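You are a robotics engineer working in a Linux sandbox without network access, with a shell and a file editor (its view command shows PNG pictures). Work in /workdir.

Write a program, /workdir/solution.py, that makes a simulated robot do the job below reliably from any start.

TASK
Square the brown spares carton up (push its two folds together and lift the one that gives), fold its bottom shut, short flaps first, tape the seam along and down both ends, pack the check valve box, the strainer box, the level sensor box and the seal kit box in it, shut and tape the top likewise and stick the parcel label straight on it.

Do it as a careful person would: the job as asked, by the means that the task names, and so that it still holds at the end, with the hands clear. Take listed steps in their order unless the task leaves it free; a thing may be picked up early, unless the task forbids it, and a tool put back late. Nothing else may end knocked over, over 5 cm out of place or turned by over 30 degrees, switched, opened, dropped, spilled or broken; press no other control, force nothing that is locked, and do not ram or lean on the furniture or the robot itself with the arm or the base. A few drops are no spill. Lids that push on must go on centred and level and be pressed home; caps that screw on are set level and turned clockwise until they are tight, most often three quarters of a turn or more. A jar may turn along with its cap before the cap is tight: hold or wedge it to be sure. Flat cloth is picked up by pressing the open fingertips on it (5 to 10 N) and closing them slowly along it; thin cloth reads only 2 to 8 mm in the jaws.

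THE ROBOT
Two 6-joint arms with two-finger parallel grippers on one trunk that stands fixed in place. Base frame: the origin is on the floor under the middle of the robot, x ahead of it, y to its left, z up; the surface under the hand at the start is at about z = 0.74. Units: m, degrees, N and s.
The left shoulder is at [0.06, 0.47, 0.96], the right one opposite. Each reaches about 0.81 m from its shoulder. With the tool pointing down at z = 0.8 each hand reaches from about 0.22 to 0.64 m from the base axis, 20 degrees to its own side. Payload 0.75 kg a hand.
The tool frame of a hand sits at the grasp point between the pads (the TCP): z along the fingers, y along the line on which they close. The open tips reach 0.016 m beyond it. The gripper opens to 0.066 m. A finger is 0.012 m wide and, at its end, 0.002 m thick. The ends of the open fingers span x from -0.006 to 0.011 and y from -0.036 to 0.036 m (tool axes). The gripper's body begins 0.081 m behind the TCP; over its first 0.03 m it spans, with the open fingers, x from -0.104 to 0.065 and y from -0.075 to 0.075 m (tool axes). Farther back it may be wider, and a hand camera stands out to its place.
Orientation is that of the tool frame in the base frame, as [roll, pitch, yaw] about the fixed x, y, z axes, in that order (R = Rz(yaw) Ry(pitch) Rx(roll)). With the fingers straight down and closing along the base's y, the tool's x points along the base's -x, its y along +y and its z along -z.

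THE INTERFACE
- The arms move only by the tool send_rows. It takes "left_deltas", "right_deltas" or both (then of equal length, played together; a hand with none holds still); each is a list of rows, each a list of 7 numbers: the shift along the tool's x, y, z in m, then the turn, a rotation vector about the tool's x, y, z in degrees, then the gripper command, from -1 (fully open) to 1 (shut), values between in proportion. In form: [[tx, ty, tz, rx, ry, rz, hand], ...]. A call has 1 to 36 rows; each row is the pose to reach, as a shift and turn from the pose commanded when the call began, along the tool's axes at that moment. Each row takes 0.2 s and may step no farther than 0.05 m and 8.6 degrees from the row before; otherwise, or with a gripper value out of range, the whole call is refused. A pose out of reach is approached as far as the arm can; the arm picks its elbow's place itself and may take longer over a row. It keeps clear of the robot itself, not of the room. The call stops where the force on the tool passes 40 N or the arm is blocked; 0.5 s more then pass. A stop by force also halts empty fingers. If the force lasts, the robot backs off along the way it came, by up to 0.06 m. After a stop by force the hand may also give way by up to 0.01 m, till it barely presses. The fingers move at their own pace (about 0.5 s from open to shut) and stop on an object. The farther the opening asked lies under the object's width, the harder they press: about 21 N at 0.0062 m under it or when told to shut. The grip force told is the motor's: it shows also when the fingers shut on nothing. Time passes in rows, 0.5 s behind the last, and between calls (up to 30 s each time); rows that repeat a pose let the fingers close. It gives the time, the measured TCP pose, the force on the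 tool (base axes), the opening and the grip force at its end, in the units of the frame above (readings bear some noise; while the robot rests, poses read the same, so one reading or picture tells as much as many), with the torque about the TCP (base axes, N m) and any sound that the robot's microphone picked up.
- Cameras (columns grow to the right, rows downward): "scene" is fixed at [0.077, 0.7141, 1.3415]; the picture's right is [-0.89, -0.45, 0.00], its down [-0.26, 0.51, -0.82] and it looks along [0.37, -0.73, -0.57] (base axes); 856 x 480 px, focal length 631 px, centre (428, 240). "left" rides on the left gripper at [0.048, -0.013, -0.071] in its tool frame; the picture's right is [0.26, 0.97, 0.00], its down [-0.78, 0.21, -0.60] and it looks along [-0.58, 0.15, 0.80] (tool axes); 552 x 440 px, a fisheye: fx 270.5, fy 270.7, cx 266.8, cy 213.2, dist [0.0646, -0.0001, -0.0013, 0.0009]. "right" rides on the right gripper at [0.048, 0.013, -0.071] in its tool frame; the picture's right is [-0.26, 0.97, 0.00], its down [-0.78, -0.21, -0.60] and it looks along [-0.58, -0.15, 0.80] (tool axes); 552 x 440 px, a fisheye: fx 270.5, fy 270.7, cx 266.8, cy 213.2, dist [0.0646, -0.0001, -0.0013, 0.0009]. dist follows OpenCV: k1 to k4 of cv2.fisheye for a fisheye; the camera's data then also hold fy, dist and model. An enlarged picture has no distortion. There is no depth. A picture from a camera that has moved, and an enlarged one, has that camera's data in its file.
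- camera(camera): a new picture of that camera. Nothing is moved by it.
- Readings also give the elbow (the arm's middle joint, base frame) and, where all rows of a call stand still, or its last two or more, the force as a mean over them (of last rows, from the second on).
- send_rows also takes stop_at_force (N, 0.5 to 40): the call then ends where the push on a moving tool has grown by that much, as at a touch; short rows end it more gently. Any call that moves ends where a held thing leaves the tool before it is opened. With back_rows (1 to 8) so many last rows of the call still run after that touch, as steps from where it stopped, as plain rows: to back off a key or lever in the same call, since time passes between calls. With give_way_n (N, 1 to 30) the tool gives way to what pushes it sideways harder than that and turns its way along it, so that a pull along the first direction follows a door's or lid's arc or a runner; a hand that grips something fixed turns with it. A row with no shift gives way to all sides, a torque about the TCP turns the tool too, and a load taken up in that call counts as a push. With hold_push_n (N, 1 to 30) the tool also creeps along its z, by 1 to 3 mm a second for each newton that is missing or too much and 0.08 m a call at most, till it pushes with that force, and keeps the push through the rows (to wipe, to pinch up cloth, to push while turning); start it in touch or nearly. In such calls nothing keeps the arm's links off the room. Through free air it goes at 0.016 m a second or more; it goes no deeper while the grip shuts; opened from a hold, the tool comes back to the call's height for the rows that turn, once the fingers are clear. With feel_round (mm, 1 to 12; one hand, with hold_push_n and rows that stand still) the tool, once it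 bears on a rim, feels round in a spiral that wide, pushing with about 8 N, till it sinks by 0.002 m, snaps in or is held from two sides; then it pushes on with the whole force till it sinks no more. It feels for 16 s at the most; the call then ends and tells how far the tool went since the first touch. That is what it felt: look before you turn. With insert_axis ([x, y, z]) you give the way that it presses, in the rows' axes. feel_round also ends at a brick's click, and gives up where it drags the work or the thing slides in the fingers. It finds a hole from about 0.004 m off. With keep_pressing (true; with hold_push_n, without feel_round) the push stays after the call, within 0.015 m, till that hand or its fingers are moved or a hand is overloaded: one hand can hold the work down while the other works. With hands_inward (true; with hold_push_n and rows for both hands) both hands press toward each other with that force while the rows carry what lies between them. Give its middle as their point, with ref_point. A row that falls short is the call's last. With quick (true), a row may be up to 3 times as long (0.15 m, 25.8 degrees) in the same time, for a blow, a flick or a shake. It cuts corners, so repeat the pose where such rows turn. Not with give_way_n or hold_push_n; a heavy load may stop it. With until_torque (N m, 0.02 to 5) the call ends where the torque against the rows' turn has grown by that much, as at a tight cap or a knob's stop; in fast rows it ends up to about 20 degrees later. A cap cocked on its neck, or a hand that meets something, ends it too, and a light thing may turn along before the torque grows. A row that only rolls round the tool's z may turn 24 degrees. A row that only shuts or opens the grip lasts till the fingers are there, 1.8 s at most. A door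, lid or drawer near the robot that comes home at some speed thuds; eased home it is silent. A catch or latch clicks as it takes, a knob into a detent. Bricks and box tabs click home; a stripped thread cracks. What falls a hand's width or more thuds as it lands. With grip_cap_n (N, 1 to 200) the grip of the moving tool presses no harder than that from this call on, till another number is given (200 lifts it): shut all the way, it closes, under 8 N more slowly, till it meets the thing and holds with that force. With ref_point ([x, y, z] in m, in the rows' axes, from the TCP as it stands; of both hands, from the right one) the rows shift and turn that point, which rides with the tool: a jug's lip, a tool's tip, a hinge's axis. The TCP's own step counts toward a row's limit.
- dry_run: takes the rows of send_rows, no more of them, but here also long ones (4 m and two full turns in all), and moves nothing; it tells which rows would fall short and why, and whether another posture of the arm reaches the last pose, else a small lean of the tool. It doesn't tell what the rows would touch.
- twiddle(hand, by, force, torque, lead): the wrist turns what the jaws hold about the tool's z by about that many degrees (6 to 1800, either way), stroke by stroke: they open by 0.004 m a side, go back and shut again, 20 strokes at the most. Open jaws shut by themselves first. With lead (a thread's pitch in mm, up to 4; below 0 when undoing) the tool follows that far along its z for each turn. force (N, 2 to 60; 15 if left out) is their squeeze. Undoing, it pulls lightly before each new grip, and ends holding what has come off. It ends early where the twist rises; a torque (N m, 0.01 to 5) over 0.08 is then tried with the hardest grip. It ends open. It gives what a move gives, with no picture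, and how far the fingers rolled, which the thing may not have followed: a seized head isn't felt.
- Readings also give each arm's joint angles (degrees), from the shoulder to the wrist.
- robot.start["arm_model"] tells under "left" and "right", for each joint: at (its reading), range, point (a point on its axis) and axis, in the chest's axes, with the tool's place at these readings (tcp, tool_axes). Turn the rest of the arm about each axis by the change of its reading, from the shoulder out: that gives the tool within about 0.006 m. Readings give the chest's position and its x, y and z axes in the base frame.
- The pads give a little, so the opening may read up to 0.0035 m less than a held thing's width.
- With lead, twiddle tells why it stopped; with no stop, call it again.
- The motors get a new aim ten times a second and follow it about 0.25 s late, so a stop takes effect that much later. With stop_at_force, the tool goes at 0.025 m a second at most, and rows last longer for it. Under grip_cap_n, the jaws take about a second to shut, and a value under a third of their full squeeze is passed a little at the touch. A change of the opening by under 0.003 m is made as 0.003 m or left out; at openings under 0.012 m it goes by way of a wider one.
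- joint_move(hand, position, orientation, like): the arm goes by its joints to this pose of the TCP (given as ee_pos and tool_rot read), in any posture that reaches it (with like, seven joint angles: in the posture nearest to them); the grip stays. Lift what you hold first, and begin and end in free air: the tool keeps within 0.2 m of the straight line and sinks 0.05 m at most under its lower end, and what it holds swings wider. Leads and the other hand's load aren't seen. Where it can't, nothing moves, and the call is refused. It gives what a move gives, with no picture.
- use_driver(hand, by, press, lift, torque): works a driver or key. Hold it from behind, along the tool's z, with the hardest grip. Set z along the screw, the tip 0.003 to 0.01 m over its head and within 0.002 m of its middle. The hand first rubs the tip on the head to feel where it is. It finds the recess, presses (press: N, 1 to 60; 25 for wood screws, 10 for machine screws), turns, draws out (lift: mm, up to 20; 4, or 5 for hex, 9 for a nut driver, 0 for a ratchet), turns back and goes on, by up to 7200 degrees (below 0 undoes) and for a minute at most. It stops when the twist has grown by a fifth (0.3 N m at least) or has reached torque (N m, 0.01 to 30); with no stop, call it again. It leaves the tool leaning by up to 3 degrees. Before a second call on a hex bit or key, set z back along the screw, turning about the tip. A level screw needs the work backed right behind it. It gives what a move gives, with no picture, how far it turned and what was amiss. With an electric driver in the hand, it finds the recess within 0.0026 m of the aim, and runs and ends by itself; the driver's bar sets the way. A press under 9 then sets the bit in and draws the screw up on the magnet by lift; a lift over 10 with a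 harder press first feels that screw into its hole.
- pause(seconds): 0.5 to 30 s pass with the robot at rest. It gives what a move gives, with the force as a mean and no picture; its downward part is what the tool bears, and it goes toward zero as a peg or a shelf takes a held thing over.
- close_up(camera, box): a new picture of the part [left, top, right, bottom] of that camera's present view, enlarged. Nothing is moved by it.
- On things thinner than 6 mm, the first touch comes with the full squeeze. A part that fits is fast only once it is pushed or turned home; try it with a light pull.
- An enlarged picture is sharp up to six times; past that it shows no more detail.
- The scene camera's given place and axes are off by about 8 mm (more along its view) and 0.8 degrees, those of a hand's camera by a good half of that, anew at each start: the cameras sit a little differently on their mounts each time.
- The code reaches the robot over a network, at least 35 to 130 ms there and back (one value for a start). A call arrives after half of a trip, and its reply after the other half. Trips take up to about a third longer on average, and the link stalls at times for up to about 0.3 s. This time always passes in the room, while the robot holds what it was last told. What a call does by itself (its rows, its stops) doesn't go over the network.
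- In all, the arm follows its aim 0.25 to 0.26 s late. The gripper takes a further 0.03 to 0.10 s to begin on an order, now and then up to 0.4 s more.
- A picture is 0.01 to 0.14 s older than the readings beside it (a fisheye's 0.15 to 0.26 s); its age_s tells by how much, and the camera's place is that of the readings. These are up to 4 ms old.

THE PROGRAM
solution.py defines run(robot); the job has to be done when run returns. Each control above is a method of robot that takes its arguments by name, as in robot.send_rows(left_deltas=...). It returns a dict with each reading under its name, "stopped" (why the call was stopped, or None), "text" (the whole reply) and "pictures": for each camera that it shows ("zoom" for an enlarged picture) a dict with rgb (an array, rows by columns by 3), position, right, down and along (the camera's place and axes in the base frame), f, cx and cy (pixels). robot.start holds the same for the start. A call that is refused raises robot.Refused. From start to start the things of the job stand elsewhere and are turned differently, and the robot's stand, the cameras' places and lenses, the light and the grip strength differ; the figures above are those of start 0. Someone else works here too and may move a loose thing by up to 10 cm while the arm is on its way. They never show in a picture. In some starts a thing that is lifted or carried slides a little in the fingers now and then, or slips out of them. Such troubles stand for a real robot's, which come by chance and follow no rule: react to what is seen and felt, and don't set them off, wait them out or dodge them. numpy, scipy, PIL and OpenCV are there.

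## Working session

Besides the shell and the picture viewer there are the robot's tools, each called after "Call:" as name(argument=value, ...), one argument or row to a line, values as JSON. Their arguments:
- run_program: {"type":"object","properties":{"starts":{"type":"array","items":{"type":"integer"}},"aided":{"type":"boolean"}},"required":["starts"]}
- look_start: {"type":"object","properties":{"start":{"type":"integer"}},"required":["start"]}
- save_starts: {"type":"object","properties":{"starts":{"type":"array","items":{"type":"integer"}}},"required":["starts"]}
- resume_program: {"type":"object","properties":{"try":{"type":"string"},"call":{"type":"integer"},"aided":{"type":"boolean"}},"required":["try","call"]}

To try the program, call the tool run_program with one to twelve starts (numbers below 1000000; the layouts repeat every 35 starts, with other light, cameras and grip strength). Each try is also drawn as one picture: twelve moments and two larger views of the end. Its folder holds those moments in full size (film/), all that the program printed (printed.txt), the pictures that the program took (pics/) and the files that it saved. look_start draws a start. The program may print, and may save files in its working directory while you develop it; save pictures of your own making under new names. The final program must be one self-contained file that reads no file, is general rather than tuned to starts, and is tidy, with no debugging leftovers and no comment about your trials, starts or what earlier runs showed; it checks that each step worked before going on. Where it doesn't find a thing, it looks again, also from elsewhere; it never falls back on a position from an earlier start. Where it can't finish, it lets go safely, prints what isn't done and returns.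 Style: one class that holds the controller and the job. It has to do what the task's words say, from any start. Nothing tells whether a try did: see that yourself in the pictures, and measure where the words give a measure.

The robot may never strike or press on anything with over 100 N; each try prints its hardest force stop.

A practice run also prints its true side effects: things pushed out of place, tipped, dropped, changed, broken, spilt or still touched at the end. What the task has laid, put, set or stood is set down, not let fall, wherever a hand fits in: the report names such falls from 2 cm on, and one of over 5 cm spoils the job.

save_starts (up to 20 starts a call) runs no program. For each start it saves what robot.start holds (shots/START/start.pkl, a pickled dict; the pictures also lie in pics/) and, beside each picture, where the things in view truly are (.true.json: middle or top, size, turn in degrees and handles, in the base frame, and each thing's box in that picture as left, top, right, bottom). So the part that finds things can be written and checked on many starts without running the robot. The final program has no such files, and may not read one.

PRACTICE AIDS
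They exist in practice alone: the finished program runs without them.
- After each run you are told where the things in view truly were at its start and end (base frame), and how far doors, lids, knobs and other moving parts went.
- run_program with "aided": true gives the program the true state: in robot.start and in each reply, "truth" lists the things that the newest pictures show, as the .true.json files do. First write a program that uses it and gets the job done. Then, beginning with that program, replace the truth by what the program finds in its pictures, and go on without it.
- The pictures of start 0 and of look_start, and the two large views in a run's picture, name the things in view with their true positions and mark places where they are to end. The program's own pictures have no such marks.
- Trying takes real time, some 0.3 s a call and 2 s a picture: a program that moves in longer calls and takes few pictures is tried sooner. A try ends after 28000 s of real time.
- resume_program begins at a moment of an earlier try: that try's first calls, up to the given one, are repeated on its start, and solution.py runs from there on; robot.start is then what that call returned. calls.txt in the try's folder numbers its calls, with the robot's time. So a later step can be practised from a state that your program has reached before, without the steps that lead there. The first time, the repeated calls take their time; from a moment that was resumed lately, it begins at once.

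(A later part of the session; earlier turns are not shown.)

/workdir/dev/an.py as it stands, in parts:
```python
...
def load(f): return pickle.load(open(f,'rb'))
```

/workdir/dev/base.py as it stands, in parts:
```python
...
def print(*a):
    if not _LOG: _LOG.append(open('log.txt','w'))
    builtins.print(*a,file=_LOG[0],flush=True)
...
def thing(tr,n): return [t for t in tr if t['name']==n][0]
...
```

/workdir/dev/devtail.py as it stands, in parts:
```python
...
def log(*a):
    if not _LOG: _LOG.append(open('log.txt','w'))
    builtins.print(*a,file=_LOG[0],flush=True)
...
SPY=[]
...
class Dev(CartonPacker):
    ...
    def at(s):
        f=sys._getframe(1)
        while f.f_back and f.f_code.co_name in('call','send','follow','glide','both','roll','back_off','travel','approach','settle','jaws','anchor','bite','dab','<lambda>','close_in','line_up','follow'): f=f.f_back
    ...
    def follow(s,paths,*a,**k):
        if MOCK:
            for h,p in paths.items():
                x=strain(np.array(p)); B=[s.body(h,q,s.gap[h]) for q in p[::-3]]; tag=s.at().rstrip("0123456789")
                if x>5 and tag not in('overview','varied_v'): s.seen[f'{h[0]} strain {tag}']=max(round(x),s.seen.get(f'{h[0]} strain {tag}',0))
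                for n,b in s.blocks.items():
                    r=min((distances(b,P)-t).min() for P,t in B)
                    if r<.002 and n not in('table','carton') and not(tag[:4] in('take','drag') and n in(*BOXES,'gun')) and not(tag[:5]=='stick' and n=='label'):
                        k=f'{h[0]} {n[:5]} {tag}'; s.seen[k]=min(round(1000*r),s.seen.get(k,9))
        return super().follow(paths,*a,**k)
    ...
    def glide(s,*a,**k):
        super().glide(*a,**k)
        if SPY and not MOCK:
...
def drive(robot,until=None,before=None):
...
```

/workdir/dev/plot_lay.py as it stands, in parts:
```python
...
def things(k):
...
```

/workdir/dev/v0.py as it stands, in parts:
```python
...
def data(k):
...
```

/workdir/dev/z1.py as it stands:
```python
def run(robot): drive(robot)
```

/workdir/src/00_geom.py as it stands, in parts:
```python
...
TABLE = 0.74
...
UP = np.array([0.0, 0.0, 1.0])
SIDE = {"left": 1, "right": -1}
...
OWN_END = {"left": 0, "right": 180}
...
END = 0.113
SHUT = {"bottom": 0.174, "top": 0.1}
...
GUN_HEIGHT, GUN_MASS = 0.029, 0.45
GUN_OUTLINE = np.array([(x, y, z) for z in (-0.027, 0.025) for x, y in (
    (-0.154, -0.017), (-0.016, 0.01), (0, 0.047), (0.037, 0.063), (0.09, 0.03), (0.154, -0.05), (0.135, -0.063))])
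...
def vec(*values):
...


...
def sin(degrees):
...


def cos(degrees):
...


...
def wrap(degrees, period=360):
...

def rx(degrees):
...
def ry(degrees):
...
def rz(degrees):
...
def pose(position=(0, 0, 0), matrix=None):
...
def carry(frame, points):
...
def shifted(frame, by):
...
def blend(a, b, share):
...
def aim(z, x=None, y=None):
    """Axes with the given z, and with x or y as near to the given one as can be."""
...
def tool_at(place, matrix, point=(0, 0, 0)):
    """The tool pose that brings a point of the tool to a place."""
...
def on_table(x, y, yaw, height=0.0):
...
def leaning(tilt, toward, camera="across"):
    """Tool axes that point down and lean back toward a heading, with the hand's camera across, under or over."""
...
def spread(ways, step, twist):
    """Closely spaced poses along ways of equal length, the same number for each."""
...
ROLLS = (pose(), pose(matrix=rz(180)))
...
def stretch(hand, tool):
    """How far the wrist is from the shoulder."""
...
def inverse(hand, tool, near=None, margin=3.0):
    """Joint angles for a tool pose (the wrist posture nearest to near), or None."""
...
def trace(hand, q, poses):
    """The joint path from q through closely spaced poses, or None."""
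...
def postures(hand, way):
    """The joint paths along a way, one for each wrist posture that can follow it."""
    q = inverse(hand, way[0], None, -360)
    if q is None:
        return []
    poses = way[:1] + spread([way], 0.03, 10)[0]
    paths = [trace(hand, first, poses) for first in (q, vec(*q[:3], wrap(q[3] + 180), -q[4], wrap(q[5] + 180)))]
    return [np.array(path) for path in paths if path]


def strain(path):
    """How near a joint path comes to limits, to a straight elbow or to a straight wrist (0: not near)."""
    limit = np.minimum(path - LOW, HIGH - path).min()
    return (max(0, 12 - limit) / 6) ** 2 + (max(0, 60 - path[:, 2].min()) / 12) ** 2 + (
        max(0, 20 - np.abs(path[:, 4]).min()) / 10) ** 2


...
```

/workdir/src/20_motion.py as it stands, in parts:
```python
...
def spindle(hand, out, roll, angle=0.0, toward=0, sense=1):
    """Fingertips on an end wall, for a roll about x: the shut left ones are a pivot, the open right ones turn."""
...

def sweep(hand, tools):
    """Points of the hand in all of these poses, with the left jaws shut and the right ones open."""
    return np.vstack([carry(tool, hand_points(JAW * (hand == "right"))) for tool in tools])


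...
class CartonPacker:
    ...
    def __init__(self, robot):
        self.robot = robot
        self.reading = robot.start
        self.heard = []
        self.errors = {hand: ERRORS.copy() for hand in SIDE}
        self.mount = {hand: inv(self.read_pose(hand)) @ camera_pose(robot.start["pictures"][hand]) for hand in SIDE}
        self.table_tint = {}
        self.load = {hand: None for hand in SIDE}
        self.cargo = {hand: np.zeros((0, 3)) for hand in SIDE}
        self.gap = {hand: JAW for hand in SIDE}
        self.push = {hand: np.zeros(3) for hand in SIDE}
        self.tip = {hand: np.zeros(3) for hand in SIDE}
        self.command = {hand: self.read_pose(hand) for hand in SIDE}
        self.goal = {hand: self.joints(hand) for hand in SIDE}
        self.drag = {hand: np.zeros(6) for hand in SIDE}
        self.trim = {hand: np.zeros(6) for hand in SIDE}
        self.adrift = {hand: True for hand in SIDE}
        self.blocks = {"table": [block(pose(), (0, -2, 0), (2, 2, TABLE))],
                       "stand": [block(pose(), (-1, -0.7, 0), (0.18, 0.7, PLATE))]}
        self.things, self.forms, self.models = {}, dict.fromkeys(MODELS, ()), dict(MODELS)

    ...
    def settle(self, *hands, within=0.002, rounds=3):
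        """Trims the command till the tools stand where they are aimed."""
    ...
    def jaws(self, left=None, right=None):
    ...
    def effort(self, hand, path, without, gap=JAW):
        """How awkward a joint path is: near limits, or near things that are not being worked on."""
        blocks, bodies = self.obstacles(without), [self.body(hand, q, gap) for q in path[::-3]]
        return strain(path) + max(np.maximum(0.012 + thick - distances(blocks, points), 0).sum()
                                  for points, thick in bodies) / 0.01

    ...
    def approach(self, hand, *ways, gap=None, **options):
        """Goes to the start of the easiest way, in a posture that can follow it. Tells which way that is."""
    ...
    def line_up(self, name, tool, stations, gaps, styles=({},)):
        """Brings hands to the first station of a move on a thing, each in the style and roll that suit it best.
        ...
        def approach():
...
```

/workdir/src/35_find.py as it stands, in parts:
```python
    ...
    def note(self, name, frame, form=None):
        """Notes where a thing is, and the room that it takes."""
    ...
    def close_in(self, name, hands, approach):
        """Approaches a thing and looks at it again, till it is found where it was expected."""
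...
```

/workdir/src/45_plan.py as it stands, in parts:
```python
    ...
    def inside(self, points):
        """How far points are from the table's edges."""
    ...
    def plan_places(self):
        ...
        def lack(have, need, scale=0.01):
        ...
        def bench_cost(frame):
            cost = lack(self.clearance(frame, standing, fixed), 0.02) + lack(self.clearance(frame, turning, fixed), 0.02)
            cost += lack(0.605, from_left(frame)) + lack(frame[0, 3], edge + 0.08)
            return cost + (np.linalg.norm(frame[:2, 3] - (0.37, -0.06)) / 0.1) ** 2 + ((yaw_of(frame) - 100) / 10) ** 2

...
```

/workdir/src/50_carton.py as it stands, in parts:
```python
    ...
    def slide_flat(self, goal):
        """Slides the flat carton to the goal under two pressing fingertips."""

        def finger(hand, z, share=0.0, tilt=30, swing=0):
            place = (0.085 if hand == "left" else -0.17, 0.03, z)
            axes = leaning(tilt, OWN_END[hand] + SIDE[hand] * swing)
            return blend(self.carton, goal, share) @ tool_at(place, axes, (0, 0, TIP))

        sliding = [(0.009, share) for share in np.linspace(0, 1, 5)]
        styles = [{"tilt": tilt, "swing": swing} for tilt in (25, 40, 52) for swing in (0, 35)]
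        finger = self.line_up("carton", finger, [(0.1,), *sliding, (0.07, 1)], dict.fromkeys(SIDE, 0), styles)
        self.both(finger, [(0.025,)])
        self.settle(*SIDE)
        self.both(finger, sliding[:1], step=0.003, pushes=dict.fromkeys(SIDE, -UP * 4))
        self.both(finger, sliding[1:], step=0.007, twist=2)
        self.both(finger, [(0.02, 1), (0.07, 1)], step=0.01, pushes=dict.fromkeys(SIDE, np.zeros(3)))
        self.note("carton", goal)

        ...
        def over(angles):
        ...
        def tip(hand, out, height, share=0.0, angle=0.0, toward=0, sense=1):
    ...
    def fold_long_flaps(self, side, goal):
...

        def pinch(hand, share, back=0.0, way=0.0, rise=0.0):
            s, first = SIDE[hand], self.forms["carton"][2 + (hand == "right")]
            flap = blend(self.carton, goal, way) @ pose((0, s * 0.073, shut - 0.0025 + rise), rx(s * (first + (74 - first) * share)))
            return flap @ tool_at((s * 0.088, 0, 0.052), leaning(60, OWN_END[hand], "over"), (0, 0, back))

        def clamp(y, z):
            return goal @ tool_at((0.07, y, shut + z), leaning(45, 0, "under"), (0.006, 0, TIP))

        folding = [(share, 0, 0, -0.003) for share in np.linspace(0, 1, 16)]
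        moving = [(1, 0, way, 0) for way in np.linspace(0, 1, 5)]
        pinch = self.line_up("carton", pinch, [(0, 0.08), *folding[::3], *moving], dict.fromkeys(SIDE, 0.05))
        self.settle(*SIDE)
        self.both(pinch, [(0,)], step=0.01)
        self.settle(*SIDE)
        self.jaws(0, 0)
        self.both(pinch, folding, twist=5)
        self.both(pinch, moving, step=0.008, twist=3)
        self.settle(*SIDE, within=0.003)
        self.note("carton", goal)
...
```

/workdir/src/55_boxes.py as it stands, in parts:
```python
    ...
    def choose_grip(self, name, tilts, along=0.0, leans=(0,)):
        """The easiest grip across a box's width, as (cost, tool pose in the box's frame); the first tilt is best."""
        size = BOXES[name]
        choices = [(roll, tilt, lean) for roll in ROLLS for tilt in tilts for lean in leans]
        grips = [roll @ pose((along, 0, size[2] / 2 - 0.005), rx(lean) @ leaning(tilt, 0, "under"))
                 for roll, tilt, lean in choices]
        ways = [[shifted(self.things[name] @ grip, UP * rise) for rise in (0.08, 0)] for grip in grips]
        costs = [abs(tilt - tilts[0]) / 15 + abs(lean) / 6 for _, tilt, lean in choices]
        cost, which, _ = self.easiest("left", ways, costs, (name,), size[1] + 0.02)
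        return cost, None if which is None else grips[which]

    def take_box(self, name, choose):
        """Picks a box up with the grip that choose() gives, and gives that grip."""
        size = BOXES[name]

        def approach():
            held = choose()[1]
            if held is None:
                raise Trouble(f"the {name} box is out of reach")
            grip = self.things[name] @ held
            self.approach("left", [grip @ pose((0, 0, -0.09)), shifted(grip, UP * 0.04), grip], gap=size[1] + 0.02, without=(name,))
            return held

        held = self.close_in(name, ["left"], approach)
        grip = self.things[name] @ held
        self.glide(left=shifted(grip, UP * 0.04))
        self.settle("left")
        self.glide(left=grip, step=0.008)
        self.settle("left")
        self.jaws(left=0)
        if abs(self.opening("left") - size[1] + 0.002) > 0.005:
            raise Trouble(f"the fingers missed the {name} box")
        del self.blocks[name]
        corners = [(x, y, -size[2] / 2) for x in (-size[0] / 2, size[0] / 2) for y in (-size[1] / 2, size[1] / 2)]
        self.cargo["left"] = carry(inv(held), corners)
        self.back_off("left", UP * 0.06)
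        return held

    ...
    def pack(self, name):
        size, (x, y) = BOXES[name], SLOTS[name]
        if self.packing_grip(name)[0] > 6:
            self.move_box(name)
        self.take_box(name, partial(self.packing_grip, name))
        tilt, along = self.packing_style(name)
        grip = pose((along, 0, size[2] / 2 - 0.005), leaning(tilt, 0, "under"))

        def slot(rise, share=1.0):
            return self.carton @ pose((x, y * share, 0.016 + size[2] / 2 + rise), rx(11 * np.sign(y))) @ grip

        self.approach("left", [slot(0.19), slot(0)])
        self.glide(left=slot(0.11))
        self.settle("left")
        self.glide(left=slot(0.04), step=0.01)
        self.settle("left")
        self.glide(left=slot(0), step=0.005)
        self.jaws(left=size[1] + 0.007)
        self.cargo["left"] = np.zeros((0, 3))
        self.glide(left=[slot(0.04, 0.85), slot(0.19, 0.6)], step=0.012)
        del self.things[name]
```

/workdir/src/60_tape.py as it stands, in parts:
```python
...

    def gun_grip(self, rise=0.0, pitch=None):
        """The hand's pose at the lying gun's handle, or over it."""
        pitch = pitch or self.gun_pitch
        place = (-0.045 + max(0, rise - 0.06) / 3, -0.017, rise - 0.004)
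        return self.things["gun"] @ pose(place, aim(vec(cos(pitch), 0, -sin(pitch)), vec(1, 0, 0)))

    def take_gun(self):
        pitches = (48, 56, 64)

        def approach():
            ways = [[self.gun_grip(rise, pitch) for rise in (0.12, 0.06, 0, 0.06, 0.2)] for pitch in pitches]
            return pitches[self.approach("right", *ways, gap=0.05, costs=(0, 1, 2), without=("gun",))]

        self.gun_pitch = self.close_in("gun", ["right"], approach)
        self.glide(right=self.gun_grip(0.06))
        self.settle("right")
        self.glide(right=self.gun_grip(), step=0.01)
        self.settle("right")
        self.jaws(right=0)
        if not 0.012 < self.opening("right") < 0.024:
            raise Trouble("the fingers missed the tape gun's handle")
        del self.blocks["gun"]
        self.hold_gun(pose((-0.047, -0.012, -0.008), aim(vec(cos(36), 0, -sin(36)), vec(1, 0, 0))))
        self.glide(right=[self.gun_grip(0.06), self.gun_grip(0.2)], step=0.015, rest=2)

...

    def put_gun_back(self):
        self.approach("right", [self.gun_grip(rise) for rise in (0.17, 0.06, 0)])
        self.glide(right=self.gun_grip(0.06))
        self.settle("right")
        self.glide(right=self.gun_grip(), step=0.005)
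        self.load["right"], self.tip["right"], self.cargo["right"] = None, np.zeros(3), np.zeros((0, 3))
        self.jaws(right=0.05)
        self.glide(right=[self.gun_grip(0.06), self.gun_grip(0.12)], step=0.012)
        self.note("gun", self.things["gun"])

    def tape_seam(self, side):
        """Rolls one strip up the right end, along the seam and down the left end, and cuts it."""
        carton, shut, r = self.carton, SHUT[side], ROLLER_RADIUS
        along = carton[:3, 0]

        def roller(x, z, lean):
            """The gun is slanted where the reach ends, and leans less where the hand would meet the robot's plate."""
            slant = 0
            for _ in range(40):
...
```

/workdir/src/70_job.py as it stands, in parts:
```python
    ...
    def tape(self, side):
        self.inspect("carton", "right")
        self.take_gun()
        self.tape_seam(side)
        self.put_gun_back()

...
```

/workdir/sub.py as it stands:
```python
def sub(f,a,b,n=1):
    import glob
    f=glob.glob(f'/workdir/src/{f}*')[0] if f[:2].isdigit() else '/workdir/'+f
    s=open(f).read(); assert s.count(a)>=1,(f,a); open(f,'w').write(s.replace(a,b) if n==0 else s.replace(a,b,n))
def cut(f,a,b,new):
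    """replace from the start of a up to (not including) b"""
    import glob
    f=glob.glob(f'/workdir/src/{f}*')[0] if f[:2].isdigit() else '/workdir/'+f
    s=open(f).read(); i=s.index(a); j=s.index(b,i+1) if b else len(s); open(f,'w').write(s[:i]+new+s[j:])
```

```bash
cd /workdir && set -e && sed -i "s/k=f'{h\[0\]} {n\[:5\]} {tag}'; s.seen\[k\]=min(round(1000\*r),s.seen.get(k,9))/w=f'{h[0]} {n[:5]} {tag}'; s.seen[w]=min(round(1000*r),s.seen.get(w,9))/" dev/devtail.py && ./mk dev/z1.py && cat dev/an.py && cat > tmp/a.py <<'EOF'
exec(open('/workdir/dev/an.py').read()); import json,glob
G=json.load(open('tmp/guns.json'))
for k,v in G.items():
    t=v['blue tape gun']; F=on_table(*t['centre'][:2],t['yaw'],GUN_HEIGHT); o=[]
    for p in (48,56,64):
        way=[F@pose((-0.045+max(0,r-.06)/3,-.017,r-.004),aim(vec(cos(p),0,-sin(p)),vec(1,0,0))) for r in (.12,.06,0,.06,.2)]
        P=postures('right',way); o.append([round(strain(x),1) for x in P])
    print(k,t['centre'],t['yaw'],o, inverse('right',way[2],None,-360).round())
print(glob.glob('runs/053_start0/*')[:20])
EOF
timeout 100 python3 tmp/a.py
```

```text
import sys,os,glob
sys.path.insert(0,'/workdir'); os.chdir('/workdir')
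exec(''.join(open(f).read() for f in sorted(glob.glob('src/*.py')) if '99_' not in f)+open('dev/devtail.py').read()+open('dev/consts.py').read())
from tools_montage import montage
cv2.imwrite('tmp/m.png',np.zeros((8,8,3),np.uint8))
def load(f): return pickle.load(open(f,'rb'))
0 [0.444, -0.491, 0.769] 32.0 [[0.0, 0.0], [0.0, 0.0], [0.0, 0.0]] [-21.  22. 132.  66.  22.  66.]
2 [0.46, -0.481, 0.769] 12.0 [[np.float64(0.5), np.float64(1.6)], [np.float64(0.4), np.float64(0.4)], [np.float64(1.0), np.float64(1.5)]] [ -11.   20.  136.  -85.  -10. -116.]
4 [0.463, -0.496, 0.769] 10.0 [[np.float64(0.4), np.float64(1.3)], [np.float64(0.4), np.float64(0.4)], [np.float64(1.0), np.float64(1.5)]] [ -13.   21.  136.  -88.  -10. -113.]
8 [0.464, -0.593, 0.769] 28.0 [[0.0, 0.0], [0.0, 0.0], [0.0, 0.0]] [-34.  28. 119.  51.  30.  74.]
11 [0.525, -0.488, 0.769] 13.0 [[np.float64(0.1), np.float64(0.1)], [np.float64(0.4), np.float64(0.4)], [np.float64(0.6), np.float64(1.1)]] [-11.  27. 122.  54.  13. 105.]
18 [0.504, -0.525, 0.769] 8.0 [[np.float64(0.1), np.float64(0.1)], [np.float64(0.3), np.float64(0.3)], [np.float64(0.7), np.float64(1.2)]] [-16.  25. 126.  63.  12.  95.]
19 [0.529, -0.516, 0.769] 10.0 [[np.float64(0.1), np.float64(0.1)], [np.float64(0.3), np.float64(0.3)], [np.float64(0.5), np.float64(1.0)]] [-14.  27. 120.  52.  13. 107.]
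21 [0.429, -0.466, 0.769] 10.0 [[], [np.float64(2.4), np.float64(2.4)], [np.float64(1.6), np.float64(2.7)]] [  -8.   17.  144.  -54.  -10. -143.]
27 [0.512, -0.464, 0.769] 28.0 [[0.0, 0.0], [0.0, 0.0], [np.float64(0.0), np.float64(0.0)]] [-12.  27. 121.  56.  20.  89.]
31 [0.429, -0.566, 0.769] 10.0 [[np.float64(0.2), np.float64(0.2)], [0.0, 0.0], [np.float64(0.1), np.float64(0.1)]] [-29.  20. 137.  82.  16.  62.]
33 [0.488, -0.552, 0.769] -14.0 [[], [], []] [ -13.   23.  131.  -77.    1. -102.]
34 [0.47, -0.457, 0.769] -6.0 [[np.float64(2.8)], [], []] [  2.  20. 137.  51.  -5. 136.]
['runs/053_start0/log.txt', 'runs/053_start0/film', 'runs/053_start0/calls.txt', 'runs/053_start0/solution.py', 'runs/053_start0/data.pkl', 'runs/053_start0/printed.txt', 'runs/053_start0/pics', 'runs/053_start0/film.png']
```

```bash
cd /workdir && set -e && cat > tmp/a.py <<'EOF'
exec(open('/workdir/dev/an.py').read()); import json,glob
rng=np.random.default_rng(0); res=[]
for i in range(300):
    x,y,yaw=rng.uniform(.41,.62),rng.uniform(-.62,-.44),rng.uniform(-20,35); F=on_table(x,y,yaw,GUN_HEIGHT); o=[]
    for p in (48,56,64):
      for sw in (0,6,-6,12,-12):
        way=[F@pose((-0.045+max(0,r-.06)/3,-.017,r-.004),rz(sw*(1+max(0,r-.06)/.06))@aim(vec(cos(p),0,-sin(p)),vec(1,0,0))) for r in (0,.06,.14)]
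        P=postures('right',way); o+=[(strain(x)+(p-48)/8+abs(sw)/6,p,sw) for x in P]
    res.append((min(o,default=(99,0,0)),x,y,yaw))
from collections import Counter
print(Counter(r[0][1:] for r in res)); 
for r in sorted(res)[-6:]: print(np.round(r[0],1),np.round(r[1:],2))
d=load('runs/053_start0/data.pkl'); print(type(d), list(d)[:10] if isinstance(d,dict) else len(d))
EOF
timeout 200 python3 tmp/a.py; cat dev/t2.py | head -30
```

```text
Counter({(48, 0): 201, (48, 6): 34, (48, -6): 33, (56, 0): 14, (64, 0): 3, (48, 12): 3, (56, 6): 3, (64, 12): 2, (56, 12): 2, (56, -6): 2, (48, -12): 1, (64, -12): 1, (64, 6): 1})
[ 5.5 56.  12. ] [ 0.43 -0.52 -9.15]
[ 5.6 56.   6. ] [ 0.43 -0.52 -9.45]
[ 6. 64.  6.] [ 0.41 -0.51 -3.44]
[ 6. 64. 12.] [ 0.41 -0.53 -9.95]
[ 6.3 64.  12. ] [  0.41  -0.55 -15.68]
[  6.7  64.  -12. ] [ 0.42 -0.5  -7.89]
<class 'tuple'> 2
exec(open('/workdir/dev/v0.py').read())
TN={'carton':('brown spares carton',180),'label':('parcel label',-90),'gun':('blue tape gun',0),'leaflet':('carton leaflet',90),**{n:(n+' box',0) for n in BOXES}}
S=[]
J=CartonPacker.judge
def judge(s,*a):
    r=J(s,*a); S.append(r); return r
CartonPacker.judge=judge
def err(c,n,T,G):
    if TN[n][0] not in T or n not in c.things: return '?'
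    t=T[TN[n][0]]; e=inv(G@on_table(*t['centre'][:2],t['yaw']+TN[n][1],MODELS[n][1])@pose((-.0965*(n=='leaflet'),0,0)))@c.things[n]
    return f"{e[0,3]*1000:.0f},{e[1,3]*1000:.0f},{e[2,3]*1000:.0f},{wrap(yaw_of(e),180 if n=='strainer' else 360):.0f}"
def one(c,n,V,T,G,any):
    S.clear(); t0=time.time(); ok=c.recognise(n,V,any); S.sort(key=lambda r:-r[0]); alt=max([r[0] for r in S if apart(r[1],S[0][1])>.025 and(n!='strainer' or apart(r[1]@ROLLS[1],S[0][1])>.025)]+[0])
    return ok,f" |{n[:4]} {err(c,n,T,G) if ok else 'NO'} {S[0][0]*100 if S else 0:.0f}/{alt*100:.0f} {time.time()-t0:.0f}s"
for k in map(int,sys.argv[1:]):
    c,V,TR=packer(k); T={}
    for v in V[::-1]: T.update(v['truth'])
    T={**TR,**T}; W=V[:4]; c.calibrate(W); c.outline_table(W); ok,o=one(c,'carton',W,T,pose(),True); o=f'{k}'+o
    C=[v for v in V if v['tag']=='cal']; W+=[c.posed(v) for v in C[:6]+C[8:14 if k not in(0,2,18,19,27,31) else 9]]
    c.note('carton',c.calibrate(W,(*c.carton[:2,3],yaw_of(c.carton)))); o+=f" cal {err(c,'carton',T,pose())} {c.judge('carton',(*c.carton[:2,3],yaw_of(c.carton)),W)[0]*100:.0f}"
    t=T['brown spares carton']; G=c.carton@inv(on_table(*t['centre'][:2],t['yaw']+180)); c.outline_table(W)
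    pass
    for n in list(MODELS)[1:]:
        ok,x=one(c,n,W[:4],T,G,True); o+=x
        if not ok: o+=one(c,n,W,T,G,True)[1]
    o+='\n   '
    for v in V:
        n={'pinch':'label'}.get(v['tag'],v['tag'])
        if n in MODELS and not(n=='gun' and k in(0,2,18,19,27,31)): o+=one(c,n,[c.posed(v)],{**T,**v['truth']},G,False)[1]
    print(o,flush=True)
```

```bash
cd /workdir && set -e && cat > tmp/e3.py <<'EOF'
from sub import *
cut('60','''    def gun_grip(self, rise=0.0, pitch=None):''','''        if not 0.012 <''','''    def over_gun(self, frame, rises, **options):
        """Brings the right hand over the handle of a gun that lies at frame. Gives its pose there for any rise."""

        def grip(pitch, swing, rise):
            high = max(0, rise - 0.06)
            axes = rz(swing * (1 + high / 0.06)) @ aim(vec(cos(pitch), 0, -sin(pitch)), vec(1, 0, 0))
            return frame() @ pose((high / 3 - 0.045, -0.017, rise - 0.004), axes)

        styles = [(pitch, swing) for pitch in (48, 56, 64) for swing in (0, 6, -6, 12, -12)]
        ways = [[grip(*style, rise) for rise in rises] for style in styles]
        costs = [pitch / 8 + abs(swing) / 6 for pitch, swing in styles]
        return partial(grip, *styles[self.approach("right", *ways, costs=costs, without=("gun",), **options)])

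    def take_gun(self):
        grip = self.close_in("gun", ["right"], lambda: self.over_gun(lambda: self.things["gun"], (0.14, 0.06, 0), gap=0.05))
        self.gun_home = self.things["gun"] if self.gun_home is None else self.gun_home
        self.glide(right=grip(0.06))
        self.settle("right")
        self.glide(right=grip(0), step=0.01)
        self.settle("right")
        self.jaws(right=0)
''')
sub('60','self.glide(right=[self.gun_grip(0.06), self.gun_grip(0.2)], step=0.015, rest=2)','self.glide(right=[grip(0.06), grip(0.14)], step=0.015, rest=2)')
cut('60','''    def put_gun_back(self):''','''    def tape_seam''','''    def put_gun(self, spot):
        grip = self.over_gun(lambda: spot, (0.14, 0.06, 0))
        self.glide(right=grip(0.06))
        self.settle("right")
        self.glide(right=grip(0), step=0.005)
        self.load["right"], self.tip["right"], self.cargo["right"] = None, np.zeros(3), np.zeros((0, 3))
        self.jaws(right=0.05)
        self.glide(right=[grip(0.06), grip(0.14)], step=0.012)
        self.note("gun", spot)

    def gun_rest(self):
        """A place for the gun, near its own, that leaves room for the hand that turns the carton over."""
        hand = carry(self.carton, sweep("right", [pose((0, 0, 0.117)) @ spindle("right", out, 180) for out in (END, 0.16)]))
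        hand = hand[hand[:, 2] < TABLE + 0.085, :2]

        def cost(far):
            points = carry(shifted(self.gun_home, (0, -far, 0)), GUN_OUTLINE)
            return far + 10 * max(0, 0.07 - cdist(points[:, :2], hand).min()) + 20 * max(0, 0.02 - self.inside(points))

        return shifted(self.gun_home, (0, -min(np.arange(0, 0.25, 0.02), key=cost), 0))

''')
sub('70','self.put_gun_back()','self.put_gun(self.gun_rest() if side == "bottom" else self.gun_home)')
sub('20','''        self.things, self.forms, self.models = {}''','''        self.gun_home = None
        self.things, self.forms, self.models = {}''')
EOF
PYTHONPATH=. python3 tmp/e3.py; sed -i "s/tag\[:4\] in('take','drag')/tag[:4] in('take','drag','put_')/" dev/devtail.py; ./mk dev/z1.py; ./mockall "0 2 4 8 11 18" "19 21 27 31 33 34"
```

```text
0 ok t=1075
2 FAILED Trouble('the left hand cannot work at [0.531 0.386 0.765]') ['pack1512', 'take_box1430', 'close_in1120', 'approach1427', 'approach916']
4 FAILED Trouble('the left hand cannot reach [ 0.319 -0.004  0.761]') ['make_room1718', 'slide_flat1250', 'both937', 'glide1840', 'glide812']
8 ok t=1063
11 ok t=1069
18 ok t=1076
19 FAILED Trouble('the right hand cannot work at [ 0.484 -0.273  0.852]') ['fold_longs1731', 'fold_long_flaps1379', 'line_up933', 'close_in1120', 'approach931', 'approach916']
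21 ok t=1062
27 ok t=1071
31 ok t=1095
33 ok t=1131
34 ok t=1077

 0 places [(0.31, -0.12, 105), (0.33, -0.11, 93), (0.36, -0.05, 100)] edge 0.19 room {l stand slide_fl: -1} longst {l stand fold_lon: -4} tapet {r stand tape_sea: -13} 
 2 places [(0.38, -0.16, 112), (0.36, -0.09, 93), (0.36, -0.05, 100)] edge 0.27 
 4 places [(0.5, -0.11, 69), (0.36, -0.09, 93), (0.36, -0.05, 100)] edge 0.265 
 8 places [(0.45, -0.1, 75), (0.38, -0.09, 93), (0.36, -0.05, 100)] edge 0.22 longst {l stand fold_lon: -4} tapet {r stand tape_sea: -13} 
 11 places [(0.36, -0.05, 101), (0.38, -0.09, 93), (0.36, -0.05, 100)] edge 0.27 longst {l stand fold_lon: -4} tapet {r stand tape_sea: -13} 
 18 places [(0.33, -0.2, 90), (0.3, -0.17, 93), (0.32, -0.08, 100)] edge 0.22 square {l label square_u: -2} longst {l stand fold_lon: -4} tapet {r stand tape_sea: -13} 
 19 places [(0.51, -0.12, 90), (0.41, -0.09, 93), (0.41, -0.02, 100)] edge 0.32 
 21 places [(0.49, -0.06, 89), (0.36, -0.08, 86), (0.36, -0.05, 100)] edge 0.22 longst {l stand fold_lon: -4} tapet {r stand tape_sea: -13} 
 27 places [(0.45, -0.12, 75), (0.33, -0.09, 93), (0.36, -0.05, 100)] edge 0.21 longst {l stand fold_lon: -4} tapet {r stand tape_sea: -13} 
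 31 places [(0.41, -0.18, 90), (0.38, -0.08, 93), (0.36, -0.05, 100)] edge 0.22 leve {l strain take_box: 5} longst {l stand fold_lon: -4} tapet {r stand tape_sea: -13} 
 33 places [(0.4, -0.14, 81), (0.32, -0.12, 93), (0.36, -0.05, 100)] edge 0.22 longst {l stand fold_lon: -4} tapet {r stand tape_sea: -13} 
 34 places [(0.47, -0.07, 79), (0.39, -0.05, 93), (0.36, -0.05, 100)] edge 0.27 longst {l stand fold_lon: -4} tapet {r stand tape_sea: -13} 
```

```bash
cd /workdir && set -e && cat > tmp/z.py <<'EOF'
def run(robot):
    def before(c,name):
        if name=='room':
            g=c.glide
            def glide(*a,**k):
                try: g(*a,**k)
                finally: log(c.at(),c.goal['left'].round(),c.goal['right'].round())
            c.glide=glide
    drive(robot,'room',before)
EOF
./mk tmp/z.py; OMP_NUM_THREADS=1 timeout 100 python3 dev/mock.py 4; tail -5 tmp/mock/log.txt
```

```text
4 FAILED Trouble('the left hand cannot reach [ 0.319 -0.004  0.761]') ['make_room1718', 'slide_flat1250', 'both937', 'glide1889', 'glide1840', 'glide812']
move_box12 [12. 35. 99. -5. 32. 15.] [ -5. -25.  95.   0.  90.   0.]
move_box15 [12. 27. 97. -4. 42. 14.] [ -5. -25.  95.   0.  90.   0.]
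slide_fl11 [41. 56. 63. 42. 34. 25.] [ 21.  24. 121.  49.  25.  -1.]
slide_fl13 [41. 58. 62. 43. 33. 23.] [ 21.  27. 121.  53.  23.  -6.]
slide_fl14 [41. 58. 62. 43. 33. 23.] [ 21.  27. 121.  53.  23.  -6.]
```

```bash
cd /workdir && set -e && cat > tmp/e3.py <<'EOF'
from sub import *
cut('00','''    poses = way[:1] + spread([way], 0.03, 10)[0]''','''def strain''','''    paths = []
    for first in (q, vec(*q[:3], wrap(q[3] + 180), -q[4], wrap(q[5] + 180))):
        path = trace(hand, first, way[:1] + spread([way], 0.03, 10)[0])
        if path and np.abs(path)[:, 4].min() < 12:
            path = trace(hand, first, way[:1] + spread([way], 0.006, 2)[0])
        paths += [np.array(path)] if path else []
    return paths


''')
sub('20','for q in path[::-3]]','for q in path[::-max(3, len(path) // 12)]]')
sub('50','for swing in (0, 35)]','for swing in (0, 35, -30)]')
sub('50','def pinch(hand, share, back=0.0, way=0.0, rise=0.0):','def pinch(hand, share, back=0.0, way=0.0, rise=0.0, tilt=60):')
sub('50','leaning(60, OWN_END[hand], "over"), (0, 0, back))','leaning(tilt, OWN_END[hand], "over"), (0, 0, back))')
sub('50','''        pinch = self.line_up("carton", pinch, [(0, 0.08), *folding[::3], *moving], dict.fromkeys(SIDE, 0.05))''','''        styles = [{"tilt": tilt} for tilt in (60, 52, 68, 44)]
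        pinch = self.line_up("carton", pinch, [(0, 0.08), *folding[::3], *moving], dict.fromkeys(SIDE, 0.05), styles)''')
sub('55','''        ways = [[shifted(self.things[name] @ grip, UP * rise) for rise in (0.08, 0)] for grip in grips]''','''        ways = [descent(self.things[name] @ grip) for grip in grips]''')
sub('55','''            grip = self.things[name] @ held
            self.approach("left", [grip @ pose((0, 0, -0.09)), shifted(grip, UP * 0.04), grip], gap=size[1] + 0.02, without=(name,))''','''            self.approach("left", descent(self.things[name] @ held), gap=size[1] + 0.02, without=(name,))''')
sub('20','''def sweep(hand''','''def descent(grip):
    """The way of a hand down to a grip, from where its camera sees the thing."""
    return [grip @ pose((0, 0, -0.09)), shifted(grip, UP * 0.06), grip]


def sweep(hand''')
sub('55','''        self.glide(left=shifted(grip, UP * 0.04))
        self.settle("left")
        self.glide(left=grip, step=0.008)''','''        self.glide(left=[shifted(grip, UP * rise) for rise in (0.06, 0.04)])
        self.settle("left")
        self.glide(left=grip, step=0.008)''')
EOF
PYTHONPATH=. python3 tmp/e3.py; ./mk dev/z1.py; ./mockall "2 4" "19 33"
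```

```text
2 ok t=1088
4 ok t=1045
19 FAILED Trouble('the right hand cannot work at [ 0.484 -0.273  0.852]') ['fold_longs1740', 'fold_long_flaps1389', 'line_up942', 'close_in1129', 'approach940', 'approach925']
33 ok t=1124

 2 places [(0.38, -0.16, 112), (0.36, -0.09, 93), (0.36, -0.05, 100)] edge 0.27 tapet {r stand tape_sea: -13} 
 4 places [(0.5, -0.11, 69), (0.36, -0.09, 93), (0.36, -0.05, 100)] edge 0.265 tapet {r stand tape_sea: -13} 
 19 places [(0.51, -0.12, 90), (0.41, -0.09, 93), (0.41, -0.02, 100)] edge 0.32 seal {l strain pack: 5} 
 33 places [(0.4, -0.14, 81), (0.32, -0.12, 93), (0.36, -0.05, 100)] edge 0.22 tapet {r stand tape_sea: -13} 
```

```bash
cd /workdir && set -e && cat > tmp/a.py <<'EOF'
exec(open('/workdir/dev/an.py').read())
def way(hand,C,goal,shut,first,tilt,roll):
    def pinch(share, back=0.0, way=0.0, rise=0.0):
        s=SIDE[hand]
        flap = blend(C, goal, way) @ pose((0, s * 0.073, shut - 0.0025 + rise), rx(s * (first + (74 - first) * share)))
        return flap @ tool_at((s * 0.088, 0, 0.052), leaning(tilt, OWN_END[hand], "over"), (0, 0, back))@roll
    return [pinch(0,.08)]+[pinch(x) for x in np.linspace(0,1,6)]+[pinch(1,0,w) for w in np.linspace(0,1,5)]
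C=on_table(.405,-.02,100); G=on_table(.41,-.22,130)
for roll in ROLLS:
    for T in way('right',C,G,.1,-42,60,roll): print(inverse('right',T,None,-360).round(),end=' ')
    print()
for hand in SIDE:
 for shut,first,G in((.1,-42,on_table(.385,-.22,130)),(.1,-42,on_table(.41,-.22,130)),(.174,0,on_table(.385,-.187,125)),(.174,0,on_table(.41,-.187,125))):
  o=[]
  for C in [on_table(x,y,a) for x,y in((.32,-.08),(.36,-.05),(.41,-.02)) for a in(92,100,108)]:
    o.append(min([(round(float(strain(p)),1),t) for t in(60,52,68,44) for r in ROLLS for p in postures(hand,way(hand,C,G,shut,first,t,r))],default=None))
  print(hand,shut,G[0,3],o)
EOF
timeout 200 python3 tmp/a.py
```

```text
Traceback (most recent call last):
  File "/workdir/tmp/a.py", line 10, in <module>
    for T in way('right',C,G,.1,-42,60,roll): print(inverse('right',T,None,-360).round(),end=' ')
                                                    ^^^^^^^^^^^^^^^^^^^^^^^^^^^^^^^^^^
AttributeError: 'NoneType' object has no attribute 'round'
```

```bash
cd /workdir && set -e && sed -i "s/print(inverse('right',T,None,-360).round(),end=' ')/print(round(stretch('right',T),3),end=' ')/" tmp/a.py && timeout 200 python3 tmp/a.py
```

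```text
0.622 0.605 0.554 0.495 0.438 0.393 0.375 0.375 0.386 0.408 0.437 0.469 
0.622 0.605 0.554 0.495 0.438 0.393 0.375 0.375 0.386 0.408 0.437 0.469 
left 0.1 0.385 [(0.3, 52), (0.0, 60), (0.0, 60), (0.7, 52), (0.5, 52), (0.0, 60), (1.1, 52), (0.4, 52), (0.2, 60)]
left 0.1 0.41 [(0.3, 52), (0.0, 60), (0.0, 60), (0.7, 52), (0.5, 52), (0.0, 60), (1.1, 52), (0.4, 52), (0.2, 60)]
left 0.174 0.385 [(0.0, 44), (0.0, 44), (0.0, 44), (0.0, 44), (0.0, 44), (0.0, 44), (0.0, 44), (0.0, 44), (0.0, 44)]
left 0.174 0.41 [(0.0, 44), (0.0, 44), (0.0, 44), (0.0, 44), (0.0, 44), (0.0, 44), (0.0, 44), (0.0, 44), (0.0, 44)]
right 0.1 0.385 [(0.0, 68), (0.0, 52), (0.0, 68), (0.0, 52), (0.0, 68), (7.7, 68), (0.0, 68), None, None]
right 0.1 0.41 [(0.0, 68), (0.0, 52), (0.0, 68), (0.0, 52), (0.0, 68), (7.7, 68), (0.0, 68), None, None]
right 0.174 0.385 [(0.1, 68), (0.0, 60), (0.0, 44), (0.0, 44), (0.0, 44), (0.0, 44), (0.0, 52), (0.0, 44), (0.0, 68)]
right 0.174 0.41 [(0.1, 68), (0.0, 60), (0.0, 44), (0.0, 44), (0.0, 44), (0.0, 44), (0.0, 52), (0.0, 44), (0.0, 68)]
```

```bash
cd /workdir && set -e && cat > tmp/e3.py <<'EOF'
from sub import *
sub('20','''def descent(grip)''','''def flap_grip(hand, shut, angle, back=0.0, tilt=60):
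    """The jaws astride the end of a long flap that is folded in by an angle: the near flap for the left hand."""
    s = SIDE[hand]
    flap = pose((0, s * 0.073, shut - 0.0025), rx(s * angle))
    return flap @ tool_at((s * 0.088, 0, 0.052), leaning(tilt, OWN_END[hand], "over"), (0, 0, back))


def descent(grip)''')
cut('50','''            s, first = SIDE[hand], self.forms["carton"][2''','''        def clamp''','''            first = self.forms["carton"][2 + (hand == "right")]
            return blend(self.carton, goal, way) @ flap_grip(hand, shut + rise, first + (74 - first) * share, back, tilt)

''')
sub('50','(60, 52, 68, 44)','(60, 52, 68, 44, 76)')
sub('45','''lack(frame[0, 3], edge + 0.08)''','''lack(frame[0, 3], edge + 0.07)
            cost += lack(0.565, stretch("right", frame @ flap_grip("right", SHUT["top"], -42, 0.08, 70)))''')
EOF
PYTHONPATH=. python3 tmp/e3.py; ./mk dev/z1.py; ./mockall "19 1 3 5 6 7" "9 10 12 13 14 15"
```

```text
19 FAILED Trouble('the left hand cannot reach [ 0.374 -0.028  0.981]') ['pack1543', 'glide1856', 'glide828']
1 ok t=1045
3 ok t=1044
5 ok t=1082
6 ok t=1064
7 ok t=1064
9 ok t=1073
10 ok t=1077
12 ok t=1044
13 FAILED ValueError('matmul: Input operand 0 does not have enough dimensions (has 0, gufunc core with signature (n?,k),(k,m?)->(n?,m?) requires 1)') ['survey1158', 'recognise1847', 'note1078']
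14 ok t=1082
15 FAILED ValueError('matmul: Input operand 0 does not have enough dimensions (has 0, gufunc core with signature (n?,k),(k,m?)->(n?,m?) requires 1)') ['survey1158', 'recognise1847', 'note1078']

 19 places [(0.51, -0.12, 90), (0.41, -0.09, 93), (0.39, -0.03, 93)] edge 0.32 
 1 survey {l strain pack: 5} places [(0.39, -0.07, 115), (0.38, -0.09, 93), (0.36, -0.05, 100)] edge 0.22 tapet {r stand tape_sea: -13} 
 3 places [(0.39, -0.03, 118), (0.38, -0.09, 93), (0.36, -0.05, 100)] edge 0.22 tapet {r stand tape_sea: -13} 
 5 places [(0.41, -0.1, 122), (0.38, -0.09, 93), (0.36, -0.05, 100)] edge 0.22 room {l label move_box: 1} chec {l label take_box: 1} tapet {r stand tape_sea: -13} 
 6 places [(0.38, -0.12, 124), (0.38, -0.09, 93), (0.36, -0.05, 100)] edge 0.22 tapet {r stand tape_sea: -13} 
 7 places [(0.41, -0.07, 107), (0.38, -0.09, 93), (0.36, -0.05, 100)] edge 0.22 tapet {r stand tape_sea: -13} 
 9 places [(0.38, -0.14, 79), (0.38, -0.09, 93), (0.36, -0.05, 100)] edge 0.22 tapet {r stand tape_sea: -13} 
 10 places [(0.41, -0.16, 93), (0.38, -0.09, 93), (0.36, -0.05, 100)] edge 0.22 tapet {r stand tape_sea: -13} 
 12 places [(0.44, -0.04, 98), (0.38, -0.09, 93), (0.36, -0.05, 100)] edge 0.22 tapet {r stand tape_sea: -13} 
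 13 
 14 places [(0.42, -0.18, 92), (0.38, -0.09, 93), (0.36, -0.05, 100)] edge 0.22 tapet {r stand tape_sea: -13} 
 15 
```

```bash
cd /workdir && set -e && cat > tmp/e3.py <<'EOF'
from sub import *
sub('55','''            return self.carton @ pose((x, y * share, 0.016 + size[2] / 2 + rise), rx(11 * np.sign(y))) @ grip
''','''            high = max(0, rise - 0.11) / 0.08
            axes = ry(16 * high) @ rx(11 * np.sign(y) * (1 - high))
            return self.carton @ pose((x, y * share, 0.016 + size[2] / 2 + rise), axes) @ grip
''')
sub('55','[slot(0.19), slot(0)]','[slot(0.19), slot(0.11), slot(0)]')
sub('55','[slot(0.04, 0.85), slot(0.19, 0.6)]','[slot(0.04, 0.85), slot(0.11, 0.7), slot(0.19, 0.6)]')
EOF
PYTHONPATH=. python3 tmp/e3.py; ./mk dev/z1.py; ./mockall "19" "18"; cat > dev/z3.py <<'EOF'
SPY.append(lambda tag: tag[:4] in('slid','squa','turn','spla','fold','tape','stic','pack','drag'))
def run(robot): drive(robot)
EOF
./mk dev/z3.py
```

```text
19 ok t=1079
18 ok t=1067

 19 places [(0.51, -0.12, 90), (0.41, -0.09, 93), (0.39, -0.03, 93)] edge 0.32 tapet {r stand tape_sea: -13} 
 18 places [(0.33, -0.2, 90), (0.3, -0.17, 93), (0.32, -0.08, 100)] edge 0.22 square {l label square_u: -2} tapet {r stand tape_sea: -13} 
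```

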